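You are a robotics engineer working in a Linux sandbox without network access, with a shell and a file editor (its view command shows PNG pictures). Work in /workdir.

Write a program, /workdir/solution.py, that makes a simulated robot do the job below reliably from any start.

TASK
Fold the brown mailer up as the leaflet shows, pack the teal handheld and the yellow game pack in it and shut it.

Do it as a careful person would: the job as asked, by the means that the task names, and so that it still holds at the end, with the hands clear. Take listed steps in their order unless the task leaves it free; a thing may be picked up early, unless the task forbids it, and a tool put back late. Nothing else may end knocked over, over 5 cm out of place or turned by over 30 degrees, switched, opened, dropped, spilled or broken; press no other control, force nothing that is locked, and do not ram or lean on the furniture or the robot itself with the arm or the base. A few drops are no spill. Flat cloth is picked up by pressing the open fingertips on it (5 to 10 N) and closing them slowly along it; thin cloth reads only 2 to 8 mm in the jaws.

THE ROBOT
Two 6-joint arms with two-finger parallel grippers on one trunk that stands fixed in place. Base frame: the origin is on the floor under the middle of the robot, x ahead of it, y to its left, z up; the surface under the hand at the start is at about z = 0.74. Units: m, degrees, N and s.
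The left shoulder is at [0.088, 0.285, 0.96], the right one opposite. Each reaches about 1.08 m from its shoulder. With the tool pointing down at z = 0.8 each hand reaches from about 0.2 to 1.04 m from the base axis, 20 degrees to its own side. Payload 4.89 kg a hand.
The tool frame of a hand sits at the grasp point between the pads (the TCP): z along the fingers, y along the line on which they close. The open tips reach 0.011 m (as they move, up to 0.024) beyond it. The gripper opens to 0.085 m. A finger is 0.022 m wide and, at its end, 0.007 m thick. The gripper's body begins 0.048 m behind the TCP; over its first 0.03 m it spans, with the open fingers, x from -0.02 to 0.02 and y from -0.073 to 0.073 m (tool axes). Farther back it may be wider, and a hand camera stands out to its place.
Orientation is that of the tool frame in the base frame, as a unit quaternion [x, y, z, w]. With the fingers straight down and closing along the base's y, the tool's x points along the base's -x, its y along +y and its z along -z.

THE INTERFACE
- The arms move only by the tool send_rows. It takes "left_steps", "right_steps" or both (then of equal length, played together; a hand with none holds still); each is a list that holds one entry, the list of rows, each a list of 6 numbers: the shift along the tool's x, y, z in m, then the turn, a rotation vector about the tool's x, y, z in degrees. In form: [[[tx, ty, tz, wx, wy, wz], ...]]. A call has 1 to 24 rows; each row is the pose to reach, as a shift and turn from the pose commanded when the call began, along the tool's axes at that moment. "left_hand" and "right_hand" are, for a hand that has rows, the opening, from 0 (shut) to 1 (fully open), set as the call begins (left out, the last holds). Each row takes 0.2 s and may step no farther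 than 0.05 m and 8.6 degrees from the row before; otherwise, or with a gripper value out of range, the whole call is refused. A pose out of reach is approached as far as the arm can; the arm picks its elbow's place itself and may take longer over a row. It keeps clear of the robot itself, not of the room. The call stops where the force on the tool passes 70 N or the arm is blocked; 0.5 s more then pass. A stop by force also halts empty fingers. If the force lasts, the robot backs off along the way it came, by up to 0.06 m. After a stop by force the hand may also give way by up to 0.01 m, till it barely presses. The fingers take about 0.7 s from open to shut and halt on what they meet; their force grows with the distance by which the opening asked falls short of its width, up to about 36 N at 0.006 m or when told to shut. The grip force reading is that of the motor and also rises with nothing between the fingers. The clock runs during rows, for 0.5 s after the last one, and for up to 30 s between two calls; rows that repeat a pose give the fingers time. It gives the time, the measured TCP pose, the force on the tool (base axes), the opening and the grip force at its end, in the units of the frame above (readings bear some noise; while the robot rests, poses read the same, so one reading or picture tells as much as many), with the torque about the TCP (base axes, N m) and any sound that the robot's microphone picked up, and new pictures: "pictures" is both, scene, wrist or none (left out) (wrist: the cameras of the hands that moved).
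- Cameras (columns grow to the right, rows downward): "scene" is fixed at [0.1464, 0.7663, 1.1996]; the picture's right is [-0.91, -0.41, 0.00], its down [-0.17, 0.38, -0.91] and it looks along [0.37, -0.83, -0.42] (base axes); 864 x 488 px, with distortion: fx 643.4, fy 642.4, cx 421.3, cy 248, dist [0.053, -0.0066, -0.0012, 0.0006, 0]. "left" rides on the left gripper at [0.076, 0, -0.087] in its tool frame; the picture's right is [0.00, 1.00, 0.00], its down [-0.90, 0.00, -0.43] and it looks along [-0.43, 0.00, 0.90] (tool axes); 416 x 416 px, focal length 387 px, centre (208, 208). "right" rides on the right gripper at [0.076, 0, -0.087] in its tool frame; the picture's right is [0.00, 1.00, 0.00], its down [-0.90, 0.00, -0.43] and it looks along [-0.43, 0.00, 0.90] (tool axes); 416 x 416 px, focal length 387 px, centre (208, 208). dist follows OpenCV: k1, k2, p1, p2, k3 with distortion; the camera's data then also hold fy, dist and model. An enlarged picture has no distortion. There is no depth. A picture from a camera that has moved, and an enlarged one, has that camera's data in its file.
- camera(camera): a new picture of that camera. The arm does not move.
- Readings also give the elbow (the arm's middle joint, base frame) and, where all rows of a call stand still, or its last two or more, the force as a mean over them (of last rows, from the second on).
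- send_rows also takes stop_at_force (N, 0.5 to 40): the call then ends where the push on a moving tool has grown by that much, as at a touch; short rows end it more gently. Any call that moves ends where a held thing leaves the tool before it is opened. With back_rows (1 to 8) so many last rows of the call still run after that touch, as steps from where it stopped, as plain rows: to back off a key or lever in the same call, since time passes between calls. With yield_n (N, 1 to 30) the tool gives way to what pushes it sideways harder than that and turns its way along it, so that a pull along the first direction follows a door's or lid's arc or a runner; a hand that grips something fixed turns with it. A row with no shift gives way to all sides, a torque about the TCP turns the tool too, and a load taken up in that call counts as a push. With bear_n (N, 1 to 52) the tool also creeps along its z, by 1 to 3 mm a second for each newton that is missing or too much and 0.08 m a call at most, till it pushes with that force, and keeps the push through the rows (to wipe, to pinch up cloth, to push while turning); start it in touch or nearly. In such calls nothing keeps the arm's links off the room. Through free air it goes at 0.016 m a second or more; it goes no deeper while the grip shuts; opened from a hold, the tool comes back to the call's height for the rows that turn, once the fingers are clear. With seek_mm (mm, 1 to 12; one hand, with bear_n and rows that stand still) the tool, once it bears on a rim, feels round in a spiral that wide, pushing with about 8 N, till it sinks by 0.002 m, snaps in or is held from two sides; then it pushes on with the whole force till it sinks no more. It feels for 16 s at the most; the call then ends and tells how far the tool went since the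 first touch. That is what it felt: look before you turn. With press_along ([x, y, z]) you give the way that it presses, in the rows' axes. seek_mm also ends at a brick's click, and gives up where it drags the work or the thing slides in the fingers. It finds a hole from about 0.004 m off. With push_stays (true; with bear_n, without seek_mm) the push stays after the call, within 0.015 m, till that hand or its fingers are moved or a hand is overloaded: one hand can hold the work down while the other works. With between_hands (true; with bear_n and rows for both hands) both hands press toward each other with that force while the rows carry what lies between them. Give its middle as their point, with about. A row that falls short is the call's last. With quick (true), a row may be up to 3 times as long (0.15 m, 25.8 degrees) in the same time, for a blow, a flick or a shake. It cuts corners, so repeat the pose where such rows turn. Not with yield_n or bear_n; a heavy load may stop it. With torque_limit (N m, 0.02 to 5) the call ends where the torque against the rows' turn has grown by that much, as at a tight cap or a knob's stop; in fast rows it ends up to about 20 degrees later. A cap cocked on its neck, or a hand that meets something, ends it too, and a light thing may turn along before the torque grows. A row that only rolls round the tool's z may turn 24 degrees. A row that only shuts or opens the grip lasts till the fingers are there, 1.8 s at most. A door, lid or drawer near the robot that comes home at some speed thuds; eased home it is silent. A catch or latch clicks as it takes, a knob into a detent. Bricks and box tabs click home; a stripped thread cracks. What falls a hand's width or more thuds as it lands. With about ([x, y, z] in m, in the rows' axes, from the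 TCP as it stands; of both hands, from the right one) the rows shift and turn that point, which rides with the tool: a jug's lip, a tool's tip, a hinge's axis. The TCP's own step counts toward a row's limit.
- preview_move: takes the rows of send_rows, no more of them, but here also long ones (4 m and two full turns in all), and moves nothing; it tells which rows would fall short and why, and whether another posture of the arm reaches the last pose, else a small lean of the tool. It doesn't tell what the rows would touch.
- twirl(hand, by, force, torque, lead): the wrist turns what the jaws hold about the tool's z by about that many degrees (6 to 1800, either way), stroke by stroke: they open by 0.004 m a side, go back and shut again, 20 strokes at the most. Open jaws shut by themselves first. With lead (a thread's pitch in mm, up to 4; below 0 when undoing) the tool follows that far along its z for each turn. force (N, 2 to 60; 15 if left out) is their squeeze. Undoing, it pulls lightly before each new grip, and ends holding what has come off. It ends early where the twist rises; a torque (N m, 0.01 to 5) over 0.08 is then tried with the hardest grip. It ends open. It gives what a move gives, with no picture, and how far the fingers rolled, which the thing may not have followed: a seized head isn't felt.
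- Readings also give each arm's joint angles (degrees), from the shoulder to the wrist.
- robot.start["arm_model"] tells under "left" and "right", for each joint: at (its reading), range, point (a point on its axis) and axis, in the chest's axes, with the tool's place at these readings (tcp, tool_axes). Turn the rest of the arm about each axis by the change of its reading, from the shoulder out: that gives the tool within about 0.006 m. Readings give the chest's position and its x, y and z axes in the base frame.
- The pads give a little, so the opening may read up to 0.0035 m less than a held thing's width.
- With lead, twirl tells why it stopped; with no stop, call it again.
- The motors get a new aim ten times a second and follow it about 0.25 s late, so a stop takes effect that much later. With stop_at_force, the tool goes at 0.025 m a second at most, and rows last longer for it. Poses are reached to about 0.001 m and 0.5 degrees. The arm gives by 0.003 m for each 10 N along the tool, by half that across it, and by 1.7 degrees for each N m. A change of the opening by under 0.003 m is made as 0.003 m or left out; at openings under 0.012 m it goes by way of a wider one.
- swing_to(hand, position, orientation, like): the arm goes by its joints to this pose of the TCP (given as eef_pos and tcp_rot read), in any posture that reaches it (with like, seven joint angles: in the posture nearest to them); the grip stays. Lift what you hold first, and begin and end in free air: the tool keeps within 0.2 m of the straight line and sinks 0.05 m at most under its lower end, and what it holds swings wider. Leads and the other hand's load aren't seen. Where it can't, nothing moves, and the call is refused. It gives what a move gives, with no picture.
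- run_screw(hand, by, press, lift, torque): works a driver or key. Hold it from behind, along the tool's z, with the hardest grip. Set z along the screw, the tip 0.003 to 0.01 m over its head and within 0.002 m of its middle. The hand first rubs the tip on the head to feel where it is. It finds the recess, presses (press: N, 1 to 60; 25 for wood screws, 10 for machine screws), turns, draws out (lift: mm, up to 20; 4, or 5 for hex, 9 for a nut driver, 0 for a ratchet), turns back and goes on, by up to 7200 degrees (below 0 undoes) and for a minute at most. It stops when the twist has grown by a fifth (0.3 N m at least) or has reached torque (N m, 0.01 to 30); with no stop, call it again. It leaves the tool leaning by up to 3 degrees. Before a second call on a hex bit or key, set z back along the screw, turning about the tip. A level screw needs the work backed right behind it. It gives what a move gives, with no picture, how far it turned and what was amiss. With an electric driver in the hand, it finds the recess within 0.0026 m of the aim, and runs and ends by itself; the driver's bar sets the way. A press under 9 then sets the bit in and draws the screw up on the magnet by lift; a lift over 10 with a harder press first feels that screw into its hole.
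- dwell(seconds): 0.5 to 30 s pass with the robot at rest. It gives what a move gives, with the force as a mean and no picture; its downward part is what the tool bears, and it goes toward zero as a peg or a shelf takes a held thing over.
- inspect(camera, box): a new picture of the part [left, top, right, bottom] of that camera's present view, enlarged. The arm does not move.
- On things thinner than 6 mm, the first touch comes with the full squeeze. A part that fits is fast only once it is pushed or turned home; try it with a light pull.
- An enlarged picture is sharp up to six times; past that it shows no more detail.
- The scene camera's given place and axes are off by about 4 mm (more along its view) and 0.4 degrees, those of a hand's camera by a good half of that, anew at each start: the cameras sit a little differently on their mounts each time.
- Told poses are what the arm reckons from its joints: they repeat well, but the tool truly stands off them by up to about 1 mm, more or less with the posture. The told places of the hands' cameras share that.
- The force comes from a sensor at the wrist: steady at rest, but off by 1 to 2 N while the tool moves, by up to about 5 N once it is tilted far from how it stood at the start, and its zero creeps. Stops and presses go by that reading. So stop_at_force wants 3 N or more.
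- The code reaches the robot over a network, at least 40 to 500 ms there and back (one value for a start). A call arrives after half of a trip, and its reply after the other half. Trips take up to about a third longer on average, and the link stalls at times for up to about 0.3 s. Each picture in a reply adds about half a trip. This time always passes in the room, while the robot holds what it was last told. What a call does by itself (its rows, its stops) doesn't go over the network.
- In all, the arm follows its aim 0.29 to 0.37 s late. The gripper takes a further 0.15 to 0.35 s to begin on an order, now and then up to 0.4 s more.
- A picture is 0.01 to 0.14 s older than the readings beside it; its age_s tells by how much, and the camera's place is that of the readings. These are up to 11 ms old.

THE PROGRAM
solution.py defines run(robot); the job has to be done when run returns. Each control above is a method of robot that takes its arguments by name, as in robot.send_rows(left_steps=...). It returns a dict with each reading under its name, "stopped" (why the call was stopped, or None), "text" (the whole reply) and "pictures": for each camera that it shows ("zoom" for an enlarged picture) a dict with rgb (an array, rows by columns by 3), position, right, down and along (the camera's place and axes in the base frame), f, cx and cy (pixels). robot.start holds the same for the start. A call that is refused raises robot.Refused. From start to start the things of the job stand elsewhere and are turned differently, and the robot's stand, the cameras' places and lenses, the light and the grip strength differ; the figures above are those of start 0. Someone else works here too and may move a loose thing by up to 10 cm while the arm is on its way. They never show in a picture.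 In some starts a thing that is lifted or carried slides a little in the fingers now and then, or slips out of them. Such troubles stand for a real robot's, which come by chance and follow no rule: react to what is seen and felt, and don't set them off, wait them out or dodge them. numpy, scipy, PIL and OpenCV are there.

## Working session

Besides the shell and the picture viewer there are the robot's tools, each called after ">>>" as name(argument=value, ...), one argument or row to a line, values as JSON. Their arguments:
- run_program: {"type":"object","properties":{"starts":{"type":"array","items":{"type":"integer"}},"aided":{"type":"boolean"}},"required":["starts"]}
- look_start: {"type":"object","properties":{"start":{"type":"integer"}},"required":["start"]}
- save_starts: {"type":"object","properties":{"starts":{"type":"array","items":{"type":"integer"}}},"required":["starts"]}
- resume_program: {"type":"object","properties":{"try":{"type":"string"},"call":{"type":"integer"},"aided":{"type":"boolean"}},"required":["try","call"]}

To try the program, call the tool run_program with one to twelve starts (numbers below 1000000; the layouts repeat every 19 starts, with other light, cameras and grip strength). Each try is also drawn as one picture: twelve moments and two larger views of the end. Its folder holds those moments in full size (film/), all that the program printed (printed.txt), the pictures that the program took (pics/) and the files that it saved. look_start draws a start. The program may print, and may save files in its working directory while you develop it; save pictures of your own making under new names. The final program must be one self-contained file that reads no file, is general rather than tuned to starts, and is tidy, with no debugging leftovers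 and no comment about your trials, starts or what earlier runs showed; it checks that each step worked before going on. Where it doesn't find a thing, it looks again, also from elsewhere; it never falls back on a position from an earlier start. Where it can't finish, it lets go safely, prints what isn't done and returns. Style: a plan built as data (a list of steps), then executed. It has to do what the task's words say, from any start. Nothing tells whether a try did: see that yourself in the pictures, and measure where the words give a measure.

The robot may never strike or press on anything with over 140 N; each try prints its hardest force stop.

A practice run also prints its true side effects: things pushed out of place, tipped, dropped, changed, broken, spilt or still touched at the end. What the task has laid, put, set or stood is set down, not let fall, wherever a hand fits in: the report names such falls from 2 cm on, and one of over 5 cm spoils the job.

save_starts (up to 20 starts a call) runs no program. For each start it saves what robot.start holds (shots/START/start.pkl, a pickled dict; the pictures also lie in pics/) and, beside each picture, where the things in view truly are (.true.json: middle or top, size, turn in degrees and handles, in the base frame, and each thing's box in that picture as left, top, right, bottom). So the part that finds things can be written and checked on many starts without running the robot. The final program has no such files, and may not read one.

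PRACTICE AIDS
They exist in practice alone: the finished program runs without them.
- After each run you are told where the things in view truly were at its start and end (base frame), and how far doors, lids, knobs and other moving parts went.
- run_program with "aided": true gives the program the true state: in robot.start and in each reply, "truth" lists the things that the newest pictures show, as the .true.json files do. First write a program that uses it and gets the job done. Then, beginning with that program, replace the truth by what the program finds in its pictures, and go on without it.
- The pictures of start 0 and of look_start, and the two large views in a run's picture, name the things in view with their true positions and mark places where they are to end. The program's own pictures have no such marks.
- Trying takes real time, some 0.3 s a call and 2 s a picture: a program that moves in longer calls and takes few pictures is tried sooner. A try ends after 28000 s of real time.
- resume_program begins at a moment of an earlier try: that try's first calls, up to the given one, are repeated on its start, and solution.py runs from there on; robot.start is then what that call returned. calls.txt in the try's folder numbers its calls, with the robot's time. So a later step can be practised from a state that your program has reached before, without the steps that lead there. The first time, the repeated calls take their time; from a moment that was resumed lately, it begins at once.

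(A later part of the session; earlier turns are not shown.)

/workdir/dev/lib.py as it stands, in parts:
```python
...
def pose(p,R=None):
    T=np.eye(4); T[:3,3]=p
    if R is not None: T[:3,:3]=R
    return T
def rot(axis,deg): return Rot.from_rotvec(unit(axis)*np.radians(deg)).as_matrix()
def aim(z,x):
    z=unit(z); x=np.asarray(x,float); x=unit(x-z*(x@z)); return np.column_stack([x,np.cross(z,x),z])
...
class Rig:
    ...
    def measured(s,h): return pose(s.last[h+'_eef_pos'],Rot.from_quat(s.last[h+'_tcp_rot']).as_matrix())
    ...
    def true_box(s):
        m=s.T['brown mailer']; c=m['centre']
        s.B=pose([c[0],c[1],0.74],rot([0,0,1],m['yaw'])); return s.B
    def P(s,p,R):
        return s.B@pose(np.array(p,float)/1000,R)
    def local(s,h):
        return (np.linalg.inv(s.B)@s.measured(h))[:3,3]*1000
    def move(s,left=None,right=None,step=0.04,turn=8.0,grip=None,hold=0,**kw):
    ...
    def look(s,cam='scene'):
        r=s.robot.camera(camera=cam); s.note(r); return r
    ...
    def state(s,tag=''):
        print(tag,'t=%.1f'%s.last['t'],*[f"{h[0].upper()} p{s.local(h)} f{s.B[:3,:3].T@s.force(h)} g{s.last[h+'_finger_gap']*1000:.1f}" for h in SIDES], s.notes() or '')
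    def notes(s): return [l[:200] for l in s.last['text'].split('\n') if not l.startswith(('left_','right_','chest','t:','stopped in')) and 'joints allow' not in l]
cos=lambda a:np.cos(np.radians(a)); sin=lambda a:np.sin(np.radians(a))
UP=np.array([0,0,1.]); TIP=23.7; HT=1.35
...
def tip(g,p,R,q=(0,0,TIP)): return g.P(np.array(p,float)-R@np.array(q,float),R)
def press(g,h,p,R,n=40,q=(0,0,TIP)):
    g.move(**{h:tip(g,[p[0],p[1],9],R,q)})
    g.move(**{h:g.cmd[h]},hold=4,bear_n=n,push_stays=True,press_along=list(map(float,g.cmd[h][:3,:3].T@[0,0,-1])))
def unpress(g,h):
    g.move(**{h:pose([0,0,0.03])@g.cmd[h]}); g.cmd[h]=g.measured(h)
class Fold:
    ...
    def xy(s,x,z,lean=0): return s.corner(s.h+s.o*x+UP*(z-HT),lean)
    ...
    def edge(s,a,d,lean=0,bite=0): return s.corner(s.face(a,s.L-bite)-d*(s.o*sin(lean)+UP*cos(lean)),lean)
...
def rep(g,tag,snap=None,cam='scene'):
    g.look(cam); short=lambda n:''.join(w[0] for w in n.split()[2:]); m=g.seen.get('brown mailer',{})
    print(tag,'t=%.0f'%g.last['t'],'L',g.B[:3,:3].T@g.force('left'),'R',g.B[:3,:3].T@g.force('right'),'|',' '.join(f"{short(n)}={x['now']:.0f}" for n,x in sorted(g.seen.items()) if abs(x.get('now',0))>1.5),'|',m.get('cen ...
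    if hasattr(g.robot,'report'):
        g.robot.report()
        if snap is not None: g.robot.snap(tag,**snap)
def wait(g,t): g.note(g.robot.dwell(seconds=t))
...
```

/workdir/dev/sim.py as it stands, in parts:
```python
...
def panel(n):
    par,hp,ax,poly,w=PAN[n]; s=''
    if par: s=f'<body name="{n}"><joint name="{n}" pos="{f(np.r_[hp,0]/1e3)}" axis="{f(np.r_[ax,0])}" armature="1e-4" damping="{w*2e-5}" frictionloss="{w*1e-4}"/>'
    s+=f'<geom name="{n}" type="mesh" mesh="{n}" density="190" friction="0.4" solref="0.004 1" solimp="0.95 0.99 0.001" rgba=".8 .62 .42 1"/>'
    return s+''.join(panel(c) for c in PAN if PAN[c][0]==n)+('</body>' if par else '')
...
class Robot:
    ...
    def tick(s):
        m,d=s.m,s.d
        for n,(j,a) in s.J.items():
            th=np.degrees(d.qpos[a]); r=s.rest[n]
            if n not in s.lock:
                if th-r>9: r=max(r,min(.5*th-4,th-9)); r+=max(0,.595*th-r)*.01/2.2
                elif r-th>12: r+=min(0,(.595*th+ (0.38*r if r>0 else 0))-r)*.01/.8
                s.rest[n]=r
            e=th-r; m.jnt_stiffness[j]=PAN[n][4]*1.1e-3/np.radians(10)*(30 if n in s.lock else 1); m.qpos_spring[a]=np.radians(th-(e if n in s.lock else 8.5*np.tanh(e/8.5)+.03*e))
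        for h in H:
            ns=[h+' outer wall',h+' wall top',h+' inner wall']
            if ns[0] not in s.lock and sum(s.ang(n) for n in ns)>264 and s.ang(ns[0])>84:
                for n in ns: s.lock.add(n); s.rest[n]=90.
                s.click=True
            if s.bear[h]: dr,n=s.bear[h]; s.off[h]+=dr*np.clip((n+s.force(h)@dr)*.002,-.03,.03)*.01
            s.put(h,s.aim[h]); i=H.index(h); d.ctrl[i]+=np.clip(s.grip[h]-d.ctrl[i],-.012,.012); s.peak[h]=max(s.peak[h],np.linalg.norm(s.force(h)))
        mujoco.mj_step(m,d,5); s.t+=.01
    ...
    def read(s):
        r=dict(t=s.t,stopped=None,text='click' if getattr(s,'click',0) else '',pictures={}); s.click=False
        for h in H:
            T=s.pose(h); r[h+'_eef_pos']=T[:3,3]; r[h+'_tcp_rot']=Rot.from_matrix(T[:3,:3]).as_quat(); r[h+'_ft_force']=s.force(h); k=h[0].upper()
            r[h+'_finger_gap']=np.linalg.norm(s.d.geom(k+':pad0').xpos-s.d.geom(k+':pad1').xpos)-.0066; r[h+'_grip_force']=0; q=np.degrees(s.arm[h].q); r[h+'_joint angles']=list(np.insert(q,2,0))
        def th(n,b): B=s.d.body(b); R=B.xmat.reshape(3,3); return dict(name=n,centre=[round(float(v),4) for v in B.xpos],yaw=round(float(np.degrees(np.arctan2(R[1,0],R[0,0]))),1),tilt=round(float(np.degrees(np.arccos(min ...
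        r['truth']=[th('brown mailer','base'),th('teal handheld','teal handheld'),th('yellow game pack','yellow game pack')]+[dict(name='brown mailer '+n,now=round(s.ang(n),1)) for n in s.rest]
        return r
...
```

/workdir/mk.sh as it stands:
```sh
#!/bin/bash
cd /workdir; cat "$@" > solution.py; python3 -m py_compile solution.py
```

>>> run_program(
  starts=[4],
  aided=true,
)

```text
start 4: the program crashed; ended at 14 s after 8 calls; force stops 0; side effects: return box is still touched; return box flap is still touched; picture: runs/017_start4/film.png
truly, at the start (base frame, m): brown mailer middle [0.49, 0.09, 0.741], turned -96.0 degrees; teal handheld middle [0.609, -0.185, 0.749], turned 32.0 degrees; brown mailer inside top [0.494, 0.09, 0.743], turned -96.0 degrees; yellow game pack middle [0.657, 0.272, 0.748], turned -140.0 degrees; yellow cloth middle [0.69, -0.363, 0.756], its own corners [[0.665, -0.295, 0.741], [0.614, -0.378, 0.741], [0.744, -0.483, 0.741], [0.784, -0.305, 0.741]], 34% lying open; brown mailer right lid wing middle [0.649, -0.034, 0.741], turned to 0.0 degrees (shut 90.0, open 0.0); brown mailer right back ear middle [0.561, -0.036, 0.741], turned to 0.0 degrees (shut 90.0, open 0.0); brown mailer right inner wall middle [0.469, -0.1, 0.741], turned to 0.0 degrees (shut 90.0, open 0.0); mailer leaflet middle [0.927, -0.043, 0.873], turned -97.0 degrees; brown mailer right wall top middle [0.473, -0.068, 0.741], turned to 0.0 degrees (shut 90.0, open 0.0); brown mailer left inner wall middle [0.51, 0.279, 0.741], turned to 0.0 degrees (shut 90.0, open 0.0); brown mailer right outer wall middle [0.476, -0.035, 0.741], turned to -0.0 degrees (shut 90.0, open 0.0); brown mailer left wall top middle [0.507, 0.247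, 0.741], turned to 0.0 degrees (shut 90.0, open 0.0); brown mailer left back ear middle [0.586, 0.198, 0.741], turned to 0.0 degrees (shut 90.0, open 0.0); brown mailer left lid wing middle [0.671, 0.177, 0.741], turned to 0.0 degrees (shut 90.0, open 0.0); brown mailer left outer wall middle [0.503, 0.215, 0.741], turned to -0.0 degrees (shut 90.0, open 0.0)
truly, at the end (base frame, m): brown mailer middle [0.49, 0.09, 0.741], turned -96.0 degrees; teal handheld middle [0.609, -0.185, 0.749], turned 32.0 degrees; brown mailer inside top [0.494, 0.09, 0.743], turned -96.0 degrees; yellow game pack middle [0.657, 0.272, 0.748], turned -140.0 degrees; brown mailer tuck flap middle [0.727, 0.064, 0.806], turned to 6.6 degrees (shut 90.0, open 0.0); brown mailer front wall middle [0.405, 0.099, 0.741], turned to 0.0 degrees (shut 90.0, open 0.0); brown mailer back wall middle [0.575, 0.081, 0.746], turned to 8.5 degrees (shut 90.0, open 0.0); brown mailer left outer wall middle [0.503, 0.215, 0.741], turned to 0.0 degrees (shut 90.0, open 0.0); brown mailer lid middle [0.654, 0.072, 0.772], turned to 14.8 degrees (shut 90.0, open 0.0); brown mailer left front ear middle [0.418, 0.216, 0.742], turned to 0.0 degrees (shut 90.0, open 0.0); brown mailer right outer wall middle [0.476, -0.035, 0.741], turned to 0.0 degrees (shut 90.0, open 0.0); brown mailer left back ear middle [0.586, 0.198, 0.746], turned to 0.0 degrees (shut 90.0, open 0.0); brown mailer left wall top middle [0.507, 0.247, 0.742], turned to -0.0 degrees (shut 90.0, open 0.0); brown mailer right front ear middle [0.393, -0.018, 0.742], turned to 0.0 degrees (shut 90.0, open 0.0); brown mailer right back ear middle [0.561, -0.036, 0.746], turned to 0.0 degrees (shut 90.0, open 0.0); brown mailer left lid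 wing middle [0.666, 0.178, 0.772], turned to 0.0 degrees (shut 90.0, open 0.0)
truly, parts that move: brown mailer right lid wing turns from 90 (shut) to 0 (open) degrees: 0 at the start, 0 to 0 on the way, 0 at the end; brown mailer right back ear turns from 90 (shut) to 0 (open) degrees: 0 at the start, 0 to 0 on the way, 0 at the end; brown mailer right inner wall turns from 90 (shut) to 0 (open) degrees: 0 at the start, 0 to 0 on the way, 0 at the end; brown mailer right wall top turns from 90 (shut) to 0 (open) degrees: 0 at the start, 0 to 0 on the way, 0 at the end; brown mailer left inner wall turns from 90 (shut) to 0 (open) degrees: 0 at the start, 0 to 0 on the way, 0 at the end; brown mailer right outer wall turns from 90 (shut) to 0 (open) degrees: -0 at the start, -0 to -0 on the way, 0 at the end; brown mailer left wall top turns from 90 (shut) to 0 (open) degrees: 0 at the start, 0 to 0 on the way, -0 at the end; brown mailer left back ear turns from 90 (shut) to 0 (open) degrees: 0 at the start, 0 to 0 on the way, 0 at the end
p1 t=14 L [ 2.  -9.2 41.2] R [-1.8  8.9  2.6] | bw=8 l=15 tf=7 | [0.49, 0.09, 0.741] -96.0 0
Traceback (most recent call last):
  File "solution.py", line 117, in run
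    g=Rig(robot); g.true_box(); back_lift(g)
                                ~~~~~~~~~^^^
  File "solution.py", line 111, in back_lift
    g.move(right=[bk.xy(226-8*k/4,-1) for k in range(5)]+[bk.edge(a,0,0,3+a/10) for a in (1,3,6,9,12,15,18,21)],hold=5); rep(g,'p1')
                                                                                                                         ~~~^^^^^^^^
  File "solution.py", line 101, in rep
    g.robot.report()
    ~~~~~~~~~~~~~~^^
Refused: no such method
```

```bash
cd /workdir && sed -i "s/if hasattr(g.robot,'report'):/if 'pairs' in vars(g.robot):/" dev/lib.py && cat >> dev/lib.py <<'E'
def tool(a=0,b=0,cam=(0,-1,0)): return aim([-np.tan(np.radians(a)),-np.tan(np.radians(b)),-1],cam)
def reach(n,R): return 11*abs(n@R[:,0])+5.5*abs(n@R[:,1])
class Crease:
    def __init__(s,at,out,up=UP): s.h=np.array(at,float); s.o=np.array(out,float); s.w=np.array(up,float)
    def along(s,a): return s.o*cos(a)+s.w*sin(a)
    def normal(s,a): return s.o*sin(a)-s.w*cos(a)
    def point(s,a,r): return s.h+s.along(a)*r+s.normal(a)*HT
    def push(s,a,r,R): return s.point(a,r)+s.normal(a)*reach(s.normal(a),R)
def go(g,h,pts,R,**k):
    if np.ndim(pts[0])==0: pts=[pts]
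    return g.move(**{h:[tip(g,p,R) for p in pts]},**k)
def lift(g,h,z=200):
    p=g.local(h); T=g.measured(h); g.cmd[h]=g.cmd[h]; g.move(**{h:pose([0,0,max(0.02,(z-p[2])/1000)])@T}); g.cmd[h]=g.measured(h)
def sync(g):
    g.look(); 
    if 'brown mailer' in g.seen: g.true_box()
OTHER={'left':'right','right':'left'}; SIGN={'left':-1,'right':1}
E
cat > dev/ops.py <<'E'
SV=dict(az=88,el=8,size=.5,at=(0,30,110)); IV=dict(az=-25,el=28,size=.5,at=(0,10,90)); FV=dict(az=3,el=8,size=.45,at=(0,0,100))
def back_lift(g):
    L=tool(-35); bk=Fold(g,(0,56.4),(0,1),221.1,cam=-1)
    g.move(left=tip(g,[0,-10,60],L),right=bk.xy(228,80),grip={'left':0,'right':0},hold=2)
    press(g,'left',(0,-10),L)
    g.move(right=bk.xy(227,6)); g.move(right=bk.xy(226,-1),step=0.003)
    g.move(right=[bk.xy(226-8*k/4,-1) for k in range(5)]+[bk.edge(a,0,0,3+a/10) for a in (1,3,6,9,12,15,18,21)],hold=5); rep(g,'p1')
    g.move(right=[bk.xy(228,75),bk.xy(228,2)]); rep(g,'free')
    g.move(right=[bk.xy(217,2)]+[bk.xy(221.1*cos(a)-4,221.1*sin(a)-8-a/4.5) for a in range(8,99,5)],hold=12); rep(g,'p2')
    g.move(right=[bk.xy(100,250)]); rep(g,'free')
    unpress(g,'left')
def drag(g,x,y,yaw):
    go(g,'right',[230,60,260],D)
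    g.move(left=tip(g,[0,-20,40],D),grip={'left':60},hold=2)
    g.move(left=tip(g,[0,-20,3],D)); g.move(left=g.cmd['left'],hold=3,bear_n=18)
    g.cmd['left']=g.measured('left')
    goal=pose([x,y,0.74],rot(UP,yaw))@np.linalg.inv(g.B)@g.cmd['left']
    g.move(left=goal,bear_n=18,step=0.012,turn=4); g.cmd['left']=g.measured('left'); unpress(g,'left'); rep(g,'drag'); sync(g)
def front_lift(g):
    L=tool(-40); fr=Fold(g,(22,-56.4),(0,-1),58.8)
    g.move(left=tip(g,[22,42,40],L),grip={'left':0})
    g.move(right=[tip(g,[200,-130,160],D),fr.xy(68,80)])
    press(g,'left',(22,42),L)
    g.move(right=fr.xy(66,6)); g.move(right=fr.xy(63,-1),step=0.003)
    g.move(right=[fr.xy(58.8-4.5*k/3,-1) for k in range(4)]+[fr.edge(a,0.5,0,4.5) for a in range(8,49,8)]); rep(g,'front',IV)
    g.move(right=[fr.xy(70,45),tip(g,[200,-130,160],D)]); unpress(g,'left')
def back_fold(g):
    L=tool(-35,-15); R=tool(15,30,(1,0,0)); c=Crease([0,56.4,HT],Y)
    g.move(left=tip(g,[0,-42,40],L),right=[tip(g,[260,60,260],D),tip(g,[200,200,260],R),tip(g,[0,215,200],R)]); press(g,'left',(0,-42),L); rep(g,'B2 start',SV)
    go(g,'right',[[0,150,110],[0,110,55]],R,step=0.02); rep(g,'B2 a',SV)
    go(g,'right',[c.push(a,46,R) for a in range(70,147,7)],R); wait(g,6); rep(g,'B2 b',SV)
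    go(g,'right',[c.push(a,46,R) for a in range(130,60,-15)]+[[0,150,60],[0,190,150],[200,200,260]],R); rep(g,'B2 c',SV)
    unpress(g,'left')
def front_fold(g):
    L=tool(-32,-8); R=tool(20,-25); c=Crease([22,-56.4,HT],-Y)
    g.move(left=tip(g,[15,18,40],L),right=[tip(g,[260,60,260],D),tip(g,[200,-130,160],D),tip(g,[22,-140,60],R)]); press(g,'left',(15,18),L)
    go(g,'right',[[22,-135,8],[22,-105,9],[22,-93,16]]+[c.push(a,46,R) for a in range(62,147,7)],R); wait(g,6); rep(g,'F2',IV)
    go(g,'right',[c.push(a,46,R) for a in range(130,60,-15)]+[[22,-110,80],[200,-130,160]],R); rep(g,'F2 free',SV)
    unpress(g,'left')
def hold_floor(g,h):
    s=SIGN[h]; L=tool(s*28,-8); go(g,h,[[s*60,-10,130],[s*12,0,60]],L); press(g,h,(s*12,0),L)
def ears(g,h):
    s=SIGN[h]
    for t,R in((1,tool(s*45,-14)),(-1,tool(s*40,0))):
        c=Crease([s*92.5,t*57.5,24],[s,0,0],[0,-t,0])
        go(g,h,[[s*190,t*40,110],[s*190,t*90,45],[s*130,t*90,24]]+[c.push(a,34,R) for a in range(0,157,12)],R); wait(g,4); rep(g,'ear',IV)
        go(g,h,[c.push(a,34,R) for a in range(144,70,-18)]+[[s*150,t*25,60]],R); rep(g,'ear free')
def side(g,h):
    s=SIGN[h]; c=Crease([s*95.9,0,HT],[s,0,0]); V=tool(); E=lambda x,z:[s*(95.9+x+5.5),0,z]
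    go(g,h,[E(131,70),E(130,6)],V); go(g,h,E(128,-1),V,step=0.003)
    go(g,h,[E(128-8*k/4,-1) for k in range(5)]+[E((119.5-a/12)*cos(a),122.4*sin(a)) for a in (2,6,11,16,21,26,31)],V,hold=6); rep(g,'side p1',FV)
    go(g,h,[E(135,65)],V); rep(g,'free')
    R=tool(s*40)
    go(g,h,[E(135,30),E(130,5),E(100,5),E(75,14),E(52,27)]+[c.push(a,50,R) for a in range(50,91,10)],R); rep(g,'up',FV)
    t=Crease([s*93,0,63],UP,[-s,0,0])
    g.move(**{h:[tip(g,t.push(a,42,tool(s*(40-a*.4))),tool(s*(40-a*.4))) for a in range(0,91,10)]}); rep(g,'over',FV)
    def open_at(ui,z,w): return g.P([s*(ui+w/2),0,z+tiplen(w)],V)
    for ui,z,w in((50,62,20),(50,62,40),(50,62,58)): g.move(**{h:open_at(ui,z,w)},grip={h:w},hold=1)
    rep(g,'open',FV)
    for ui,z,w in((50,48,58),(52,34,47),(60,24,38),(72,14,26),(87.6,9,0)):
        g.move(**{h:open_at(ui,z,max(w,9.6))},grip={h:w},step=0.006,hold=1); rep(g,f'in {w}',FV if w in(47,26,0) else None); print(g.notes())
    g.move(grip={h:30},hold=3); g.move(**{h:open_at(77,90,30)}); rep(g,'side done',IV)
    g.move(**{h:tip(g,[s*220,-20,170],V)},grip={h:0})
def tiplen(w): return 23.9-57.5+np.sqrt(57.5**2-(w/2-5.7)**2)
def run(robot):
    g=Rig(robot); g.true_box(); back_lift(g); drag(g,0.47,0.05,-90); front_lift(g); back_fold(g); front_fold(g)
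E
cat > dev/go.sh <<'E'
#!/bin/bash
# local run:  dev/go.sh START
cd /workdir; ./mk.sh dev/lib.py dev/ops.py; python3 dev/sim.py $1 solution.py $2 | cut -c1-200
E
chmod +x dev/go.sh; dev/go.sh 4
```

```text
p1 t=13 L [-0.3 -2.4 39.4] R [0.1 5.5 1.6] | bw=3 l=23 tf=3 | [0.4894, 0.0885, 0.7413] -95.8 0.0
   touch: L:pad>b=26 R:pad>tf=8 | peak 51 21
free t=14 L [-0.2 -1.3 39.9] R [0. 0. 0.] | l=10 | [0.4896, 0.0885, 0.7413] -95.8 0.1
   touch: L:pad>b=20 | peak 45 6
p2 t=22 L [-0.5 -0.6 40. ] R [0.7 0.8 1.1] | bw=63 l=51 tf=3 | [0.4898, 0.0885, 0.7412] -95.7 0.0
   near: L:block~lid=3
   touch: L:pad>b=25 R:pad>tf=9 | peak 49 17
free t=23 L [-0.6 -0.4 40. ] R [0. 0. 0.] | bw=35 l=28 | [0.4898, 0.0885, 0.7412] -95.7 0.0
   touch: L:pad>b=19 R:pad>tf=1 | peak 45 2
drag t=34 L [-0.1 -0.   4.3] R [0. 0. 0.] | bw=35 l=29 | [0.4704, 0.0487, 0.7413] -90.2 0.0
   touch: L:pad>b=8 | peak 40 0
front t=47 L [ 0.4 -0.5 36.8] R [0. 0. 0.] | bw=35 l=28 | [0.4826, 0.0304, 0.7412] -89.6 0.1
   touch: L:pad>b=19 L:back>b=7 | peak 49 29
B2 start t=58 L [-1.8  0.6 41.6] R [0. 0. 0.] | bw=35 l=28 | [0.4827, 0.0295, 0.7412] -89.4 0.1
   touch: L:back>b=4 L:pad>b=19 L:pad>fw=39 | peak 46 0
B2 a t=61 L [-0.1  0.3 40.4] R [-0.1  2.1  0.8] | bw=54 l=40 tf=18 | [0.4826, 0.0293, 0.7419] -89.4 0.7
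   near: R:coupler~tuck flap=-0 R:coupler~lid=-0 R:driver~lid=-0 R:driver~tuck flap=0
   touch: L:pad>fw=41 R:back>tf=10 R:pad>tf=5 R:coupler>tf=1 R:coupler>l=0 R:driver>l=1 R:back>l=1 | peak 47 34
B2 b t=69 L [-0.5 -3.8 41.9] R [ 0.7  5.2 13. ] | bw=143 lbe=-5 l=-34 rbe=-5 tf=17 | [0.4811, 0.0297, 0.7413] -90.2 0.1
   near: L:block~left lid wing=-0 L:block~lid=0
   touch: L:pad>fw=41 R:back>bw=6 R:pad>bw=13 L:block>llw=3 | peak 48 24
B2 c t=73 L [-0.6  0.8 42.7] R [0. 0. 0.] | bw=84 l=-20 tf=17 | [0.4816, 0.0297, 0.7413] -90.3 0.1
   near: R:driver~lid=-0 L:block~left lid wing=-0 R:coupler~lid=0 L:block~lid=1
   touch: L:pad>fw=40 R:pad>bw=9 L:block>llw=2 R:driver>l=1 | peak 45 14
F2 t=93 L [-0.  -0.1 40. ] R [0. 0. 0.] | bw=85 l=-20 tf=17 | [0.4814, 0.0282, 0.7413] -90.2 0.1
   touch: L:pad>b=37 | peak 43 0
F2 free t=96 L [-0.  -0.1 40. ] R [0. 0. 0.] | bw=85 l=-20 tf=17 | [0.4814, 0.0282, 0.7413] -90.2 0.1
   touch: L:pad>b=37 | peak 40 0
   touch:  | peak 40 0
t=96
```

View /workdir/tmp/sim.png

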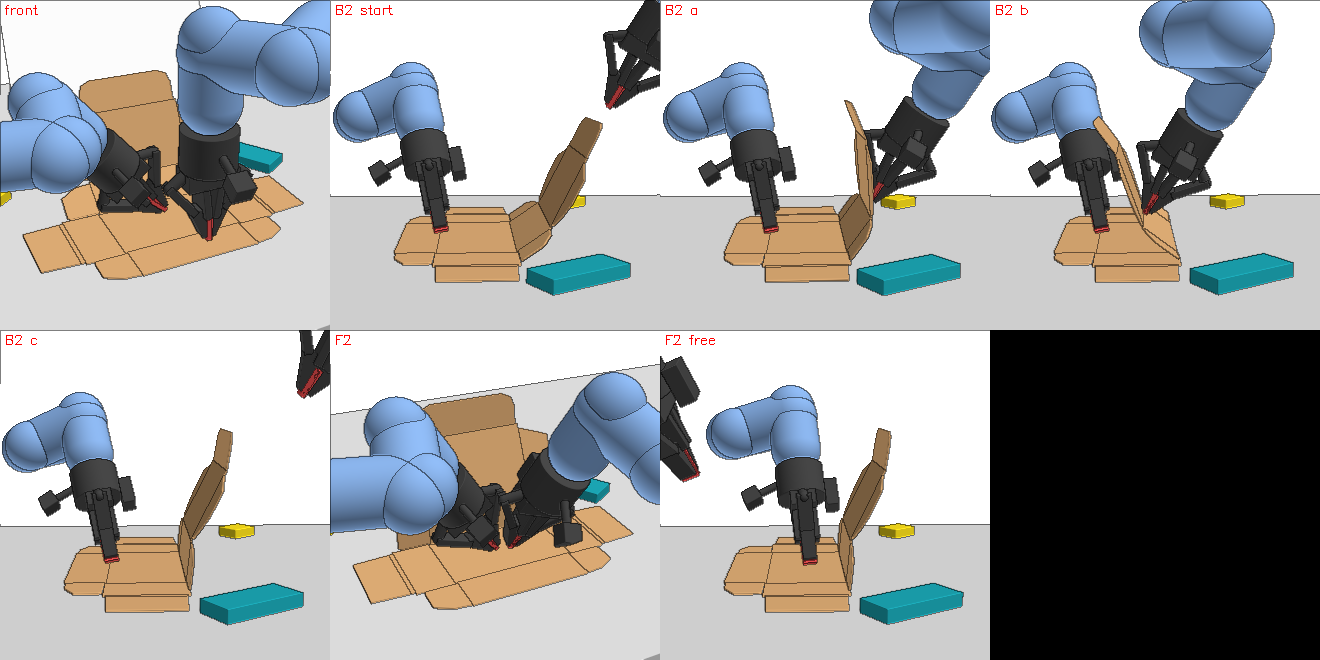

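```bash
cd /workdir && python3 - <<'E'
s=open('dev/ops.py').read()
s=s.replace("bear_n=18)\n","bear_n=10); g.state('drag press')\n").replace("bear_n=18,step=0.012,turn=4); g.cmd['left']=g.measured('left'); unpress(g,'left');","bear_n=10,step=0.012,turn=4); g.state('dragged'); g.cmd['left']=g.measured('left'); unpress(g,'left'); g.state('up');")
open('dev/ops.py','w').write(s)
E
dev/go.sh 4 | grep -v touch | sed -n 5,12p
```

```text
free t=23 L [-0.6 -0.4 40. ] R [0. 0. 0.] | bw=35 l=28 | [0.4898, 0.0885, 0.7412] -95.7 0.0
drag press t=31.1 L p[  0.  -20.   21.3] f[ 0.1 -0.1 10.3] g60.2 R p[230.   60.  283.7] f[0. 0. 0.] g-4.3 ['']
dragged t=33.3 L p[ 44.  -35.6   5.5] f[-0.  -0.   4.4] g65.2 R p[230.   60.  283.7] f[0. 0. 0.] g-4.3 ['']
up t=34.1 L p[ 44.  -35.6  33.6] f[0. 0. 0.] g59.4 R p[230.   60.  283.7] f[0. 0. 0.] g-4.3 ['']
drag t=34 L [0. 0. 0.] R [0. 0. 0.] | bw=35 l=28 | [0.4711, 0.0502, 0.7414] -90.2 0.1
front t=47 L [-2.5  6.2 45.7] R [ -0.4 -12.1   9.5] | bw=35 fw=48 l=28 | [0.4721, 0.0487, 0.7412] -90.2 0.1
B2 start t=58 L [-2.1 -1.1 40.5] R [0. 0. 0.] | bw=35 fw=21 l=29 | [0.471, 0.0482, 0.7412] -89.9 0.1
B2 a t=61 L [-0.4 -0.4 40. ] R [-0.2  1.2 -0.2] | bw=51 fw=21 l=39 | [0.471, 0.0479, 0.7412] -89.9 0.1
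```

>>> run_program(
  starts=[4],
  aided=true,
)

```text
start 4: the program ran to its end; ended at 102 s after 54 calls; force stops 0; side effects: none; picture: runs/018_start4/film.png
truly, at the start (base frame, m): brown mailer middle [0.49, 0.09, 0.741], turned -96.0 degrees; teal handheld middle [0.609, -0.185, 0.749], turned 32.0 degrees; brown mailer inside top [0.494, 0.09, 0.743], turned -96.0 degrees; yellow game pack middle [0.657, 0.272, 0.748], turned -140.0 degrees; yellow cloth middle [0.69, -0.363, 0.756], its own corners [[0.665, -0.295, 0.741], [0.614, -0.378, 0.741], [0.744, -0.483, 0.741], [0.784, -0.305, 0.741]], 34% lying open; brown mailer right lid wing middle [0.649, -0.034, 0.741], turned to 0.0 degrees (shut 90.0, open 0.0); brown mailer right back ear middle [0.561, -0.036, 0.741], turned to 0.0 degrees (shut 90.0, open 0.0); brown mailer right inner wall middle [0.469, -0.1, 0.741], turned to 0.0 degrees (shut 90.0, open 0.0); mailer leaflet middle [0.927, -0.043, 0.873], turned -97.0 degrees; brown mailer right wall top middle [0.473, -0.068, 0.741], turned to 0.0 degrees (shut 90.0, open 0.0); brown mailer left inner wall middle [0.51, 0.279, 0.741], turned to 0.0 degrees (shut 90.0, open 0.0); brown mailer right outer wall middle [0.476, -0.035, 0.741], turned to -0.0 degrees (shut 90.0, open 0.0); brown mailer left wall top middle [0.507, 0.247, 0.741], turned to 0.0 degrees (shut 90.0, open 0.0); brown mailer left back ear middle [0.586, 0.198, 0.741], turned to 0.0 degrees (shut 90.0, open 0.0); brown mailer left lid wing middle [0.671, 0.177, 0.741], turned to 0.0 degrees (shut 90.0, open 0.0); brown mailer left outer wall middle [0.503, 0.215, 0.741], turned to -0.0 degrees (shut 90.0, open 0.0)
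truly, at the end (base frame, m): brown mailer middle [0.491, 0.089, 0.742], turned -96.0 degrees; teal handheld middle [0.609, -0.185, 0.749], turned 32.0 degrees; brown mailer inside top [0.495, 0.089, 0.743], turned -96.0 degrees; yellow game pack middle [0.657, 0.272, 0.748], turned -140.0 degrees; brown mailer front wall middle [0.431, 0.096, 0.771], turned to 83.2 degrees (shut 90.0, open 0.0); brown mailer back wall middle [0.576, 0.08, 0.741], turned to 0.0 degrees (shut 90.0, open 0.0); brown mailer right outer wall middle [0.477, -0.035, 0.742], turned to 0.0 degrees (shut 90.0, open 0.0); brown mailer left outer wall middle [0.504, 0.214, 0.742], turned to 0.0 degrees (shut 90.0, open 0.0); brown mailer right front ear middle [0.417, -0.021, 0.769], turned to -4.2 degrees (shut 90.0, open 0.0); brown mailer right back ear middle [0.562, -0.036, 0.742], turned to 0.0 degrees (shut 90.0, open 0.0); brown mailer left front ear middle [0.442, 0.213, 0.769], turned to -4.2 degrees (shut 90.0, open 0.0); brown mailer left back ear middle [0.587, 0.197, 0.742], turned to 0.0 degrees (shut 90.0, open 0.0); brown mailer lid middle [0.658, 0.072, 0.755], turned to 14.2 degrees (shut 90.0, open 0.0); brown mailer right wall top middle [0.474, -0.068, 0.742], turned to -0.0 degrees (shut 90.0, open 0.0); brown mailer left wall top middle [0.507, 0.247, 0.742], turned to -0.0 degrees (shut 90.0, open 0.0); brown mailer right lid wing middle [0.648, -0.034, 0.755], turned to -0.0 degrees (shut 90.0, open 0.0)
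truly, parts that move: brown mailer right lid wing turns from 90 (shut) to 0 (open) degrees: 0 at the start, 0 to 0 on the way, -0 at the end; brown mailer right back ear turns from 90 (shut) to 0 (open) degrees: 0 at the start, 0 to 0 on the way, 0 at the end; brown mailer right inner wall turns from 90 (shut) to 0 (open) degrees: 0 at the start, 0 to 0 on the way, -0 at the end; brown mailer right wall top turns from 90 (shut) to 0 (open) degrees: 0 at the start, 0 to 0 on the way, -0 at the end; brown mailer left inner wall turns from 90 (shut) to 0 (open) degrees: 0 at the start, 0 to 0 on the way, -0 at the end; brown mailer right outer wall turns from 90 (shut) to 0 (open) degrees: -0 at the start, -0 to -0 on the way, 0 at the end; brown mailer left wall top turns from 90 (shut) to 0 (open) degrees: 0 at the start, 0 to 0 on the way, -0 at the end; brown mailer left back ear turns from 90 (shut) to 0 (open) degrees: 0 at the start, 0 to 0 on the way, 0 at the end
p1 t=14 L [ 2.  -9.2 41.2] R [-1.8  8.9  2.6] | bw=8 l=15 tf=7 | [0.49, 0.09, 0.741] -96.0 0
free t=15 L [ 2.1 -8.9 41.3] R [ 0.6 -0.7  1. ] |  | [0.49, 0.09, 0.741] -96.0 0
p2 t=23 L [ 2. -8. 41.] R [ 0.6 -0.  -0.7] | l=14 | [0.49, 0.09, 0.741] -96.0 0
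free t=26 L [ 1.9 -8.2 40.9] R [-0.1 -0.8  0.3] | l=14 | [0.49, 0.09, 0.741] -96.0 0
drag press t=33.2 L p[  0.2 -20.3  21. ] f[-0.3 -2.5 12. ] g62.1 R p[229.9  60.4 283.1] f[-0.   0.2  0. ] g0.0 
STOPPED: stopped in row 4 (left hand): the held thing left the tool; the comman
dragged t=34.7 L p[ 32.1 -28.7  22. ] f[ 1.5 -0.2  2.5] g60.0 R p[229.8  60.6 283. ] f[-0.2 -0.2 -0.3] g0.0 
up t=35.6 L p[ 30.6 -29.3  50.8] f[-0.2  0.8 -0.6] g59.7 R p[229.8  60.6 283. ] f[ 0.1  0.1 -0.2] g0.0 
drag t=36 L [-0.2  0.8 -0.6] R [ 0.1  0.1 -0.2] | l=14 | [0.49, 0.089, 0.742] -96.0 0
front t=50 L [ 0.6 -6.5 39.2] R [  1.7 -16.3   8.6] | fw=45 l=14 | [0.49, 0.089, 0.741] -96.0 0
B2 start t=61 L [ 1.7 -4.  40.7] R [ 2.8  0.4 -0.8] | fw=18 | [0.49, 0.089, 0.741] -96.0 0
B2 a t=64 L [ 1.9 -3.9 40.5] R [ 2.8  1.6 -0.2] | fw=18 l=14 | [0.49, 0.089, 0.741] -96.0 0
B2 b t=74 L [ 1.6 -3.6 40.6] R [ 3.4  1.3 -0.3] | fw=18 l=14 | [0.49, 0.089, 0.741] -96.0 0
B2 c t=78 L [ 0.6 -3.4 40.4] R [ 3.   0.2 -1.9] | fw=18 | [0.49, 0.089, 0.741] -96.0 0
F2 t=97 L [ 0.1 -5.9 39.7] R [-0.8 -9.2  5. ] | fw=142 lfe=-16 l=14 rfe=-16 | [0.491, 0.089, 0.741] -96.0 0
F2 free t=101 L [ 1.9 -4.9 40.1] R [-1.2 -1.6  1.2] | fw=83 lfe=-4 l=14 rfe=-4 | [0.491, 0.089, 0.741] -96.0 0
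```

```bash
cd /workdir
sed -i 's/+\.03\*e))/+.006*e))/; s/density="190" friction="0.4"/density="190" friction="0.75"/' dev/sim.py
python3 - <<'E'
s=open('/workdir/dev/ops.py').read()
a=s.index('def back_lift'); b=s.index('def front_lift')
s=s[:a]+'''def back_lift(g):
    L=tool(-35); bk=Fold(g,(0,115.4),(0,1),162.1,cam=-1)
    g.move(left=tip(g,[0,-28,60],L),right=bk.xy(169,80),grip={'left':0,'right':0},hold=2)
    press(g,'left',(0,-28),L)
    g.move(right=bk.xy(168,6)); g.move(right=bk.xy(167,-1),step=0.003)
    g.move(right=[bk.xy(167-8*k/4,-1) for k in range(5)]+[bk.edge(a,0,0,3) for a in (1.5,5,10,15,20,25,30,35,38)],hold=8); rep(g,'p1',SV)
    g.move(right=[bk.xy(175,105)]); rep(g,'free')
    R=tool(45,0,-X); arc=lambda a:[73,56.4+190*cos(a),190*sin(a)-20]
    g.move(right=[tip(g,[120,245,100],R),tip(g,[105,245,12],R)]); go(g,'right',[73,245,11],R,step=0.01); rep(g,'under',dict(az=170,el=15,size=.5,at=(40,200,60)))
    go(g,'right',[arc(a) for a in range(12,96,6)],R); wait(g,3); rep(g,'p2',IV)
    go(g,'right',[arc(a) for a in range(84,53,-10)]+[[150,170,140],[200,100,230]],R); rep(g,'free',SV)
    unpress(g,'left')
def drag(g,x,y,yaw):
    go(g,'left',[-200,-20,200],D)
    R=tool(0,22,X); p=np.array([0,150,170]); up=-R[:,2]
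    g.move(right=[tip(g,[200,100,260],tool(0,0,-Y)),tip(g,p+up*70,R)],grip={'right':85}); go(g,'right',p,R); rep(g,'astride',SV)
    g.move(grip={'right':0},hold=4); g.state('pinch')
    goal=pose([x,y,0.74],rot(UP,yaw))@np.linalg.inv(g.B)@g.cmd['right']
    g.move(right=goal,step=0.015,turn=5); rep(g,'dragged',SV); g.move(grip={'right':70},hold=3); g.move(right=g.cmd['right']@pose([0,0,-.08])); g.move(right=pose([0,-.15,.02])@g.cmd['right'],grip={'right':0}); rep(g,'drag'); sync(g)
'''+s[b:]
s=s.replace("go(g,'right',[[0,150,110],[0,110,55]],R,step=0.02)","go(g,'right',[[0,150,110],[0,110,55]],R,step=0.02)")
open('/workdir/dev/ops.py','w').write(s)
E
dev/go.sh 4
```

```text
p1 t=14 L [-0.4 -3.  39.2] R [0.1 8.7 5.6] | l=36 tf=5 | [0.4893, 0.0887, 0.7413] -95.7 0.1
   touch: L:pad>b=28 R:pad>tf=8 | peak 74 19
free t=15 L [-10.   -2.1  62.6] R [0. 0. 0.] | l=18 | [0.4896, 0.0888, 0.7412] -95.6 0.0
   touch: L:pad>b=27 | peak 65 10
under t=20 L [-3.8 -0.7 45.2] R [0. 0. 0.] | l=18 | [0.4899, 0.0891, 0.7412] -95.2 0.0
   touch: L:pad>b=23 | peak 67 0
p2 t=27 L [-2.1 -1.1 42.3] R [0.6 1.1 1.6] | bw=76 l=28 | [0.4899, 0.0888, 0.7412] -95.1 0.0
   touch: L:pad>b=23 R:back>tf=4 | peak 64 5
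free t=29 L [-1.5 -0.8 39. ] R [0. 0. 0.] | bw=43 l=19 | [0.4899, 0.089, 0.7413] -94.9 0.1
   touch: L:pad>b=22 R:back>tf=1 | peak 60 4
astride t=39 L [0. 0. 0.] R [0. 0. 0.] | bw=41 l=19 | [0.4899, 0.089, 0.7414] -94.9 0.1
   touch:  | peak 39 0
pinch t=40.7 L p[-200.   -20.   223.7] f[0. 0. 0.] g-4.3 R p[  0.  158.9 192. ] f[0.  0.4 0. ] g2.2 ['']
dragged t=42 L [0. 0. 0.] R [-0.2  0.3  0. ] | bw=44 l=21 tf=2 | [0.466, 0.0537, 0.7424] -90.3 0.6
   touch: R:pad>tf=28 | peak 0 3
drag t=46 L [0. 0. 0.] R [0. 0. 0.] | bw=42 l=19 | [0.466, 0.0532, 0.7415] -90.3 0.1
   touch:  | peak 0 0
front t=60 L [ 2.3  3.9 28.1] R [ 0.3 -3.9 -3. ] | bw=42 fw=48 l=18 | [0.467, 0.0517, 0.7411] -90.4 0.0
   touch: L:pad>b=24 L:back>b=7 R:pad>fw=12 | peak 50 39
B2 start t=71 L [-1.9  1.4 39.1] R [0. 0. 0.] | bw=42 fw=22 l=19 | [0.4659, 0.0508, 0.7412] -89.6 0.1
   touch: L:pad>b=37 L:back>b=5 | peak 82 14
B2 a t=74 L [-0.5 -0.4 40. ] R [-0.2  1.1 -0.3] | bw=59 fw=22 l=27 | [0.4658, 0.0506, 0.7412] -89.6 0.1
   near: R:driver~tuck flap=-0 R:driver~lid=-0 R:coupler~tuck flap=0 R:coupler~lid=0
   touch: L:pad>b=37 R:driver>tf=2 R:driver>l=1 | peak 44 10
B2 b t=83 L [-0.  -3.7 38.8] R [ 0.2 10.7  1.5] | bw=136 fw=22 lbe=-2 l=-30 rbe=-2 | [0.465, 0.0508, 0.7412] -89.4 0.1
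   near: L:block~lid=-0 R:driver~lid=0 R:coupler~lid=1 L:block~left lid wing=2
   touch: L:pad>b=39 R:back>bw=4 R:back>l=1 R:pad>bw=12 L:block>l=2 | peak 43 20
B2 c t=87 L [ 0.3  1.  39.1] R [0. 0. 0.] | bw=80 fw=22 l=-19 | [0.4656, 0.0508, 0.7412] -89.4 0.1
   near: R:driver~lid=-0 R:coupler~lid=0 L:block~left lid wing=3
   touch: L:pad>b=38 R:pad>bw=5 R:driver>l=2 | peak 41 16
F2 t=106 L [-3.7  1.5 39.2] R [ 0.4 -0.8  8.3] | bw=80 fw=142 lfe=-5 l=-19 rfe=-5 | [0.4678, 0.0486, 0.7412] -89.2 0.0
   near: L:link~front wall=2
   touch: L:pad>b=53 R:back>fw=19 R:pad>fw=7 | peak 93 28
F2 free t=109 L [-3.1  8.7 18.5] R [0. 0. 0.] | bw=80 fw=84 l=-19 | [0.4676, 0.0493, 0.74] -89.6 0.2
   touch: L:pad>b=107 R:pad>fw=3 | peak 124 11
STOPPED: stopped by force
   touch: L:pad>b=65 | peak 111 0
t=110
```

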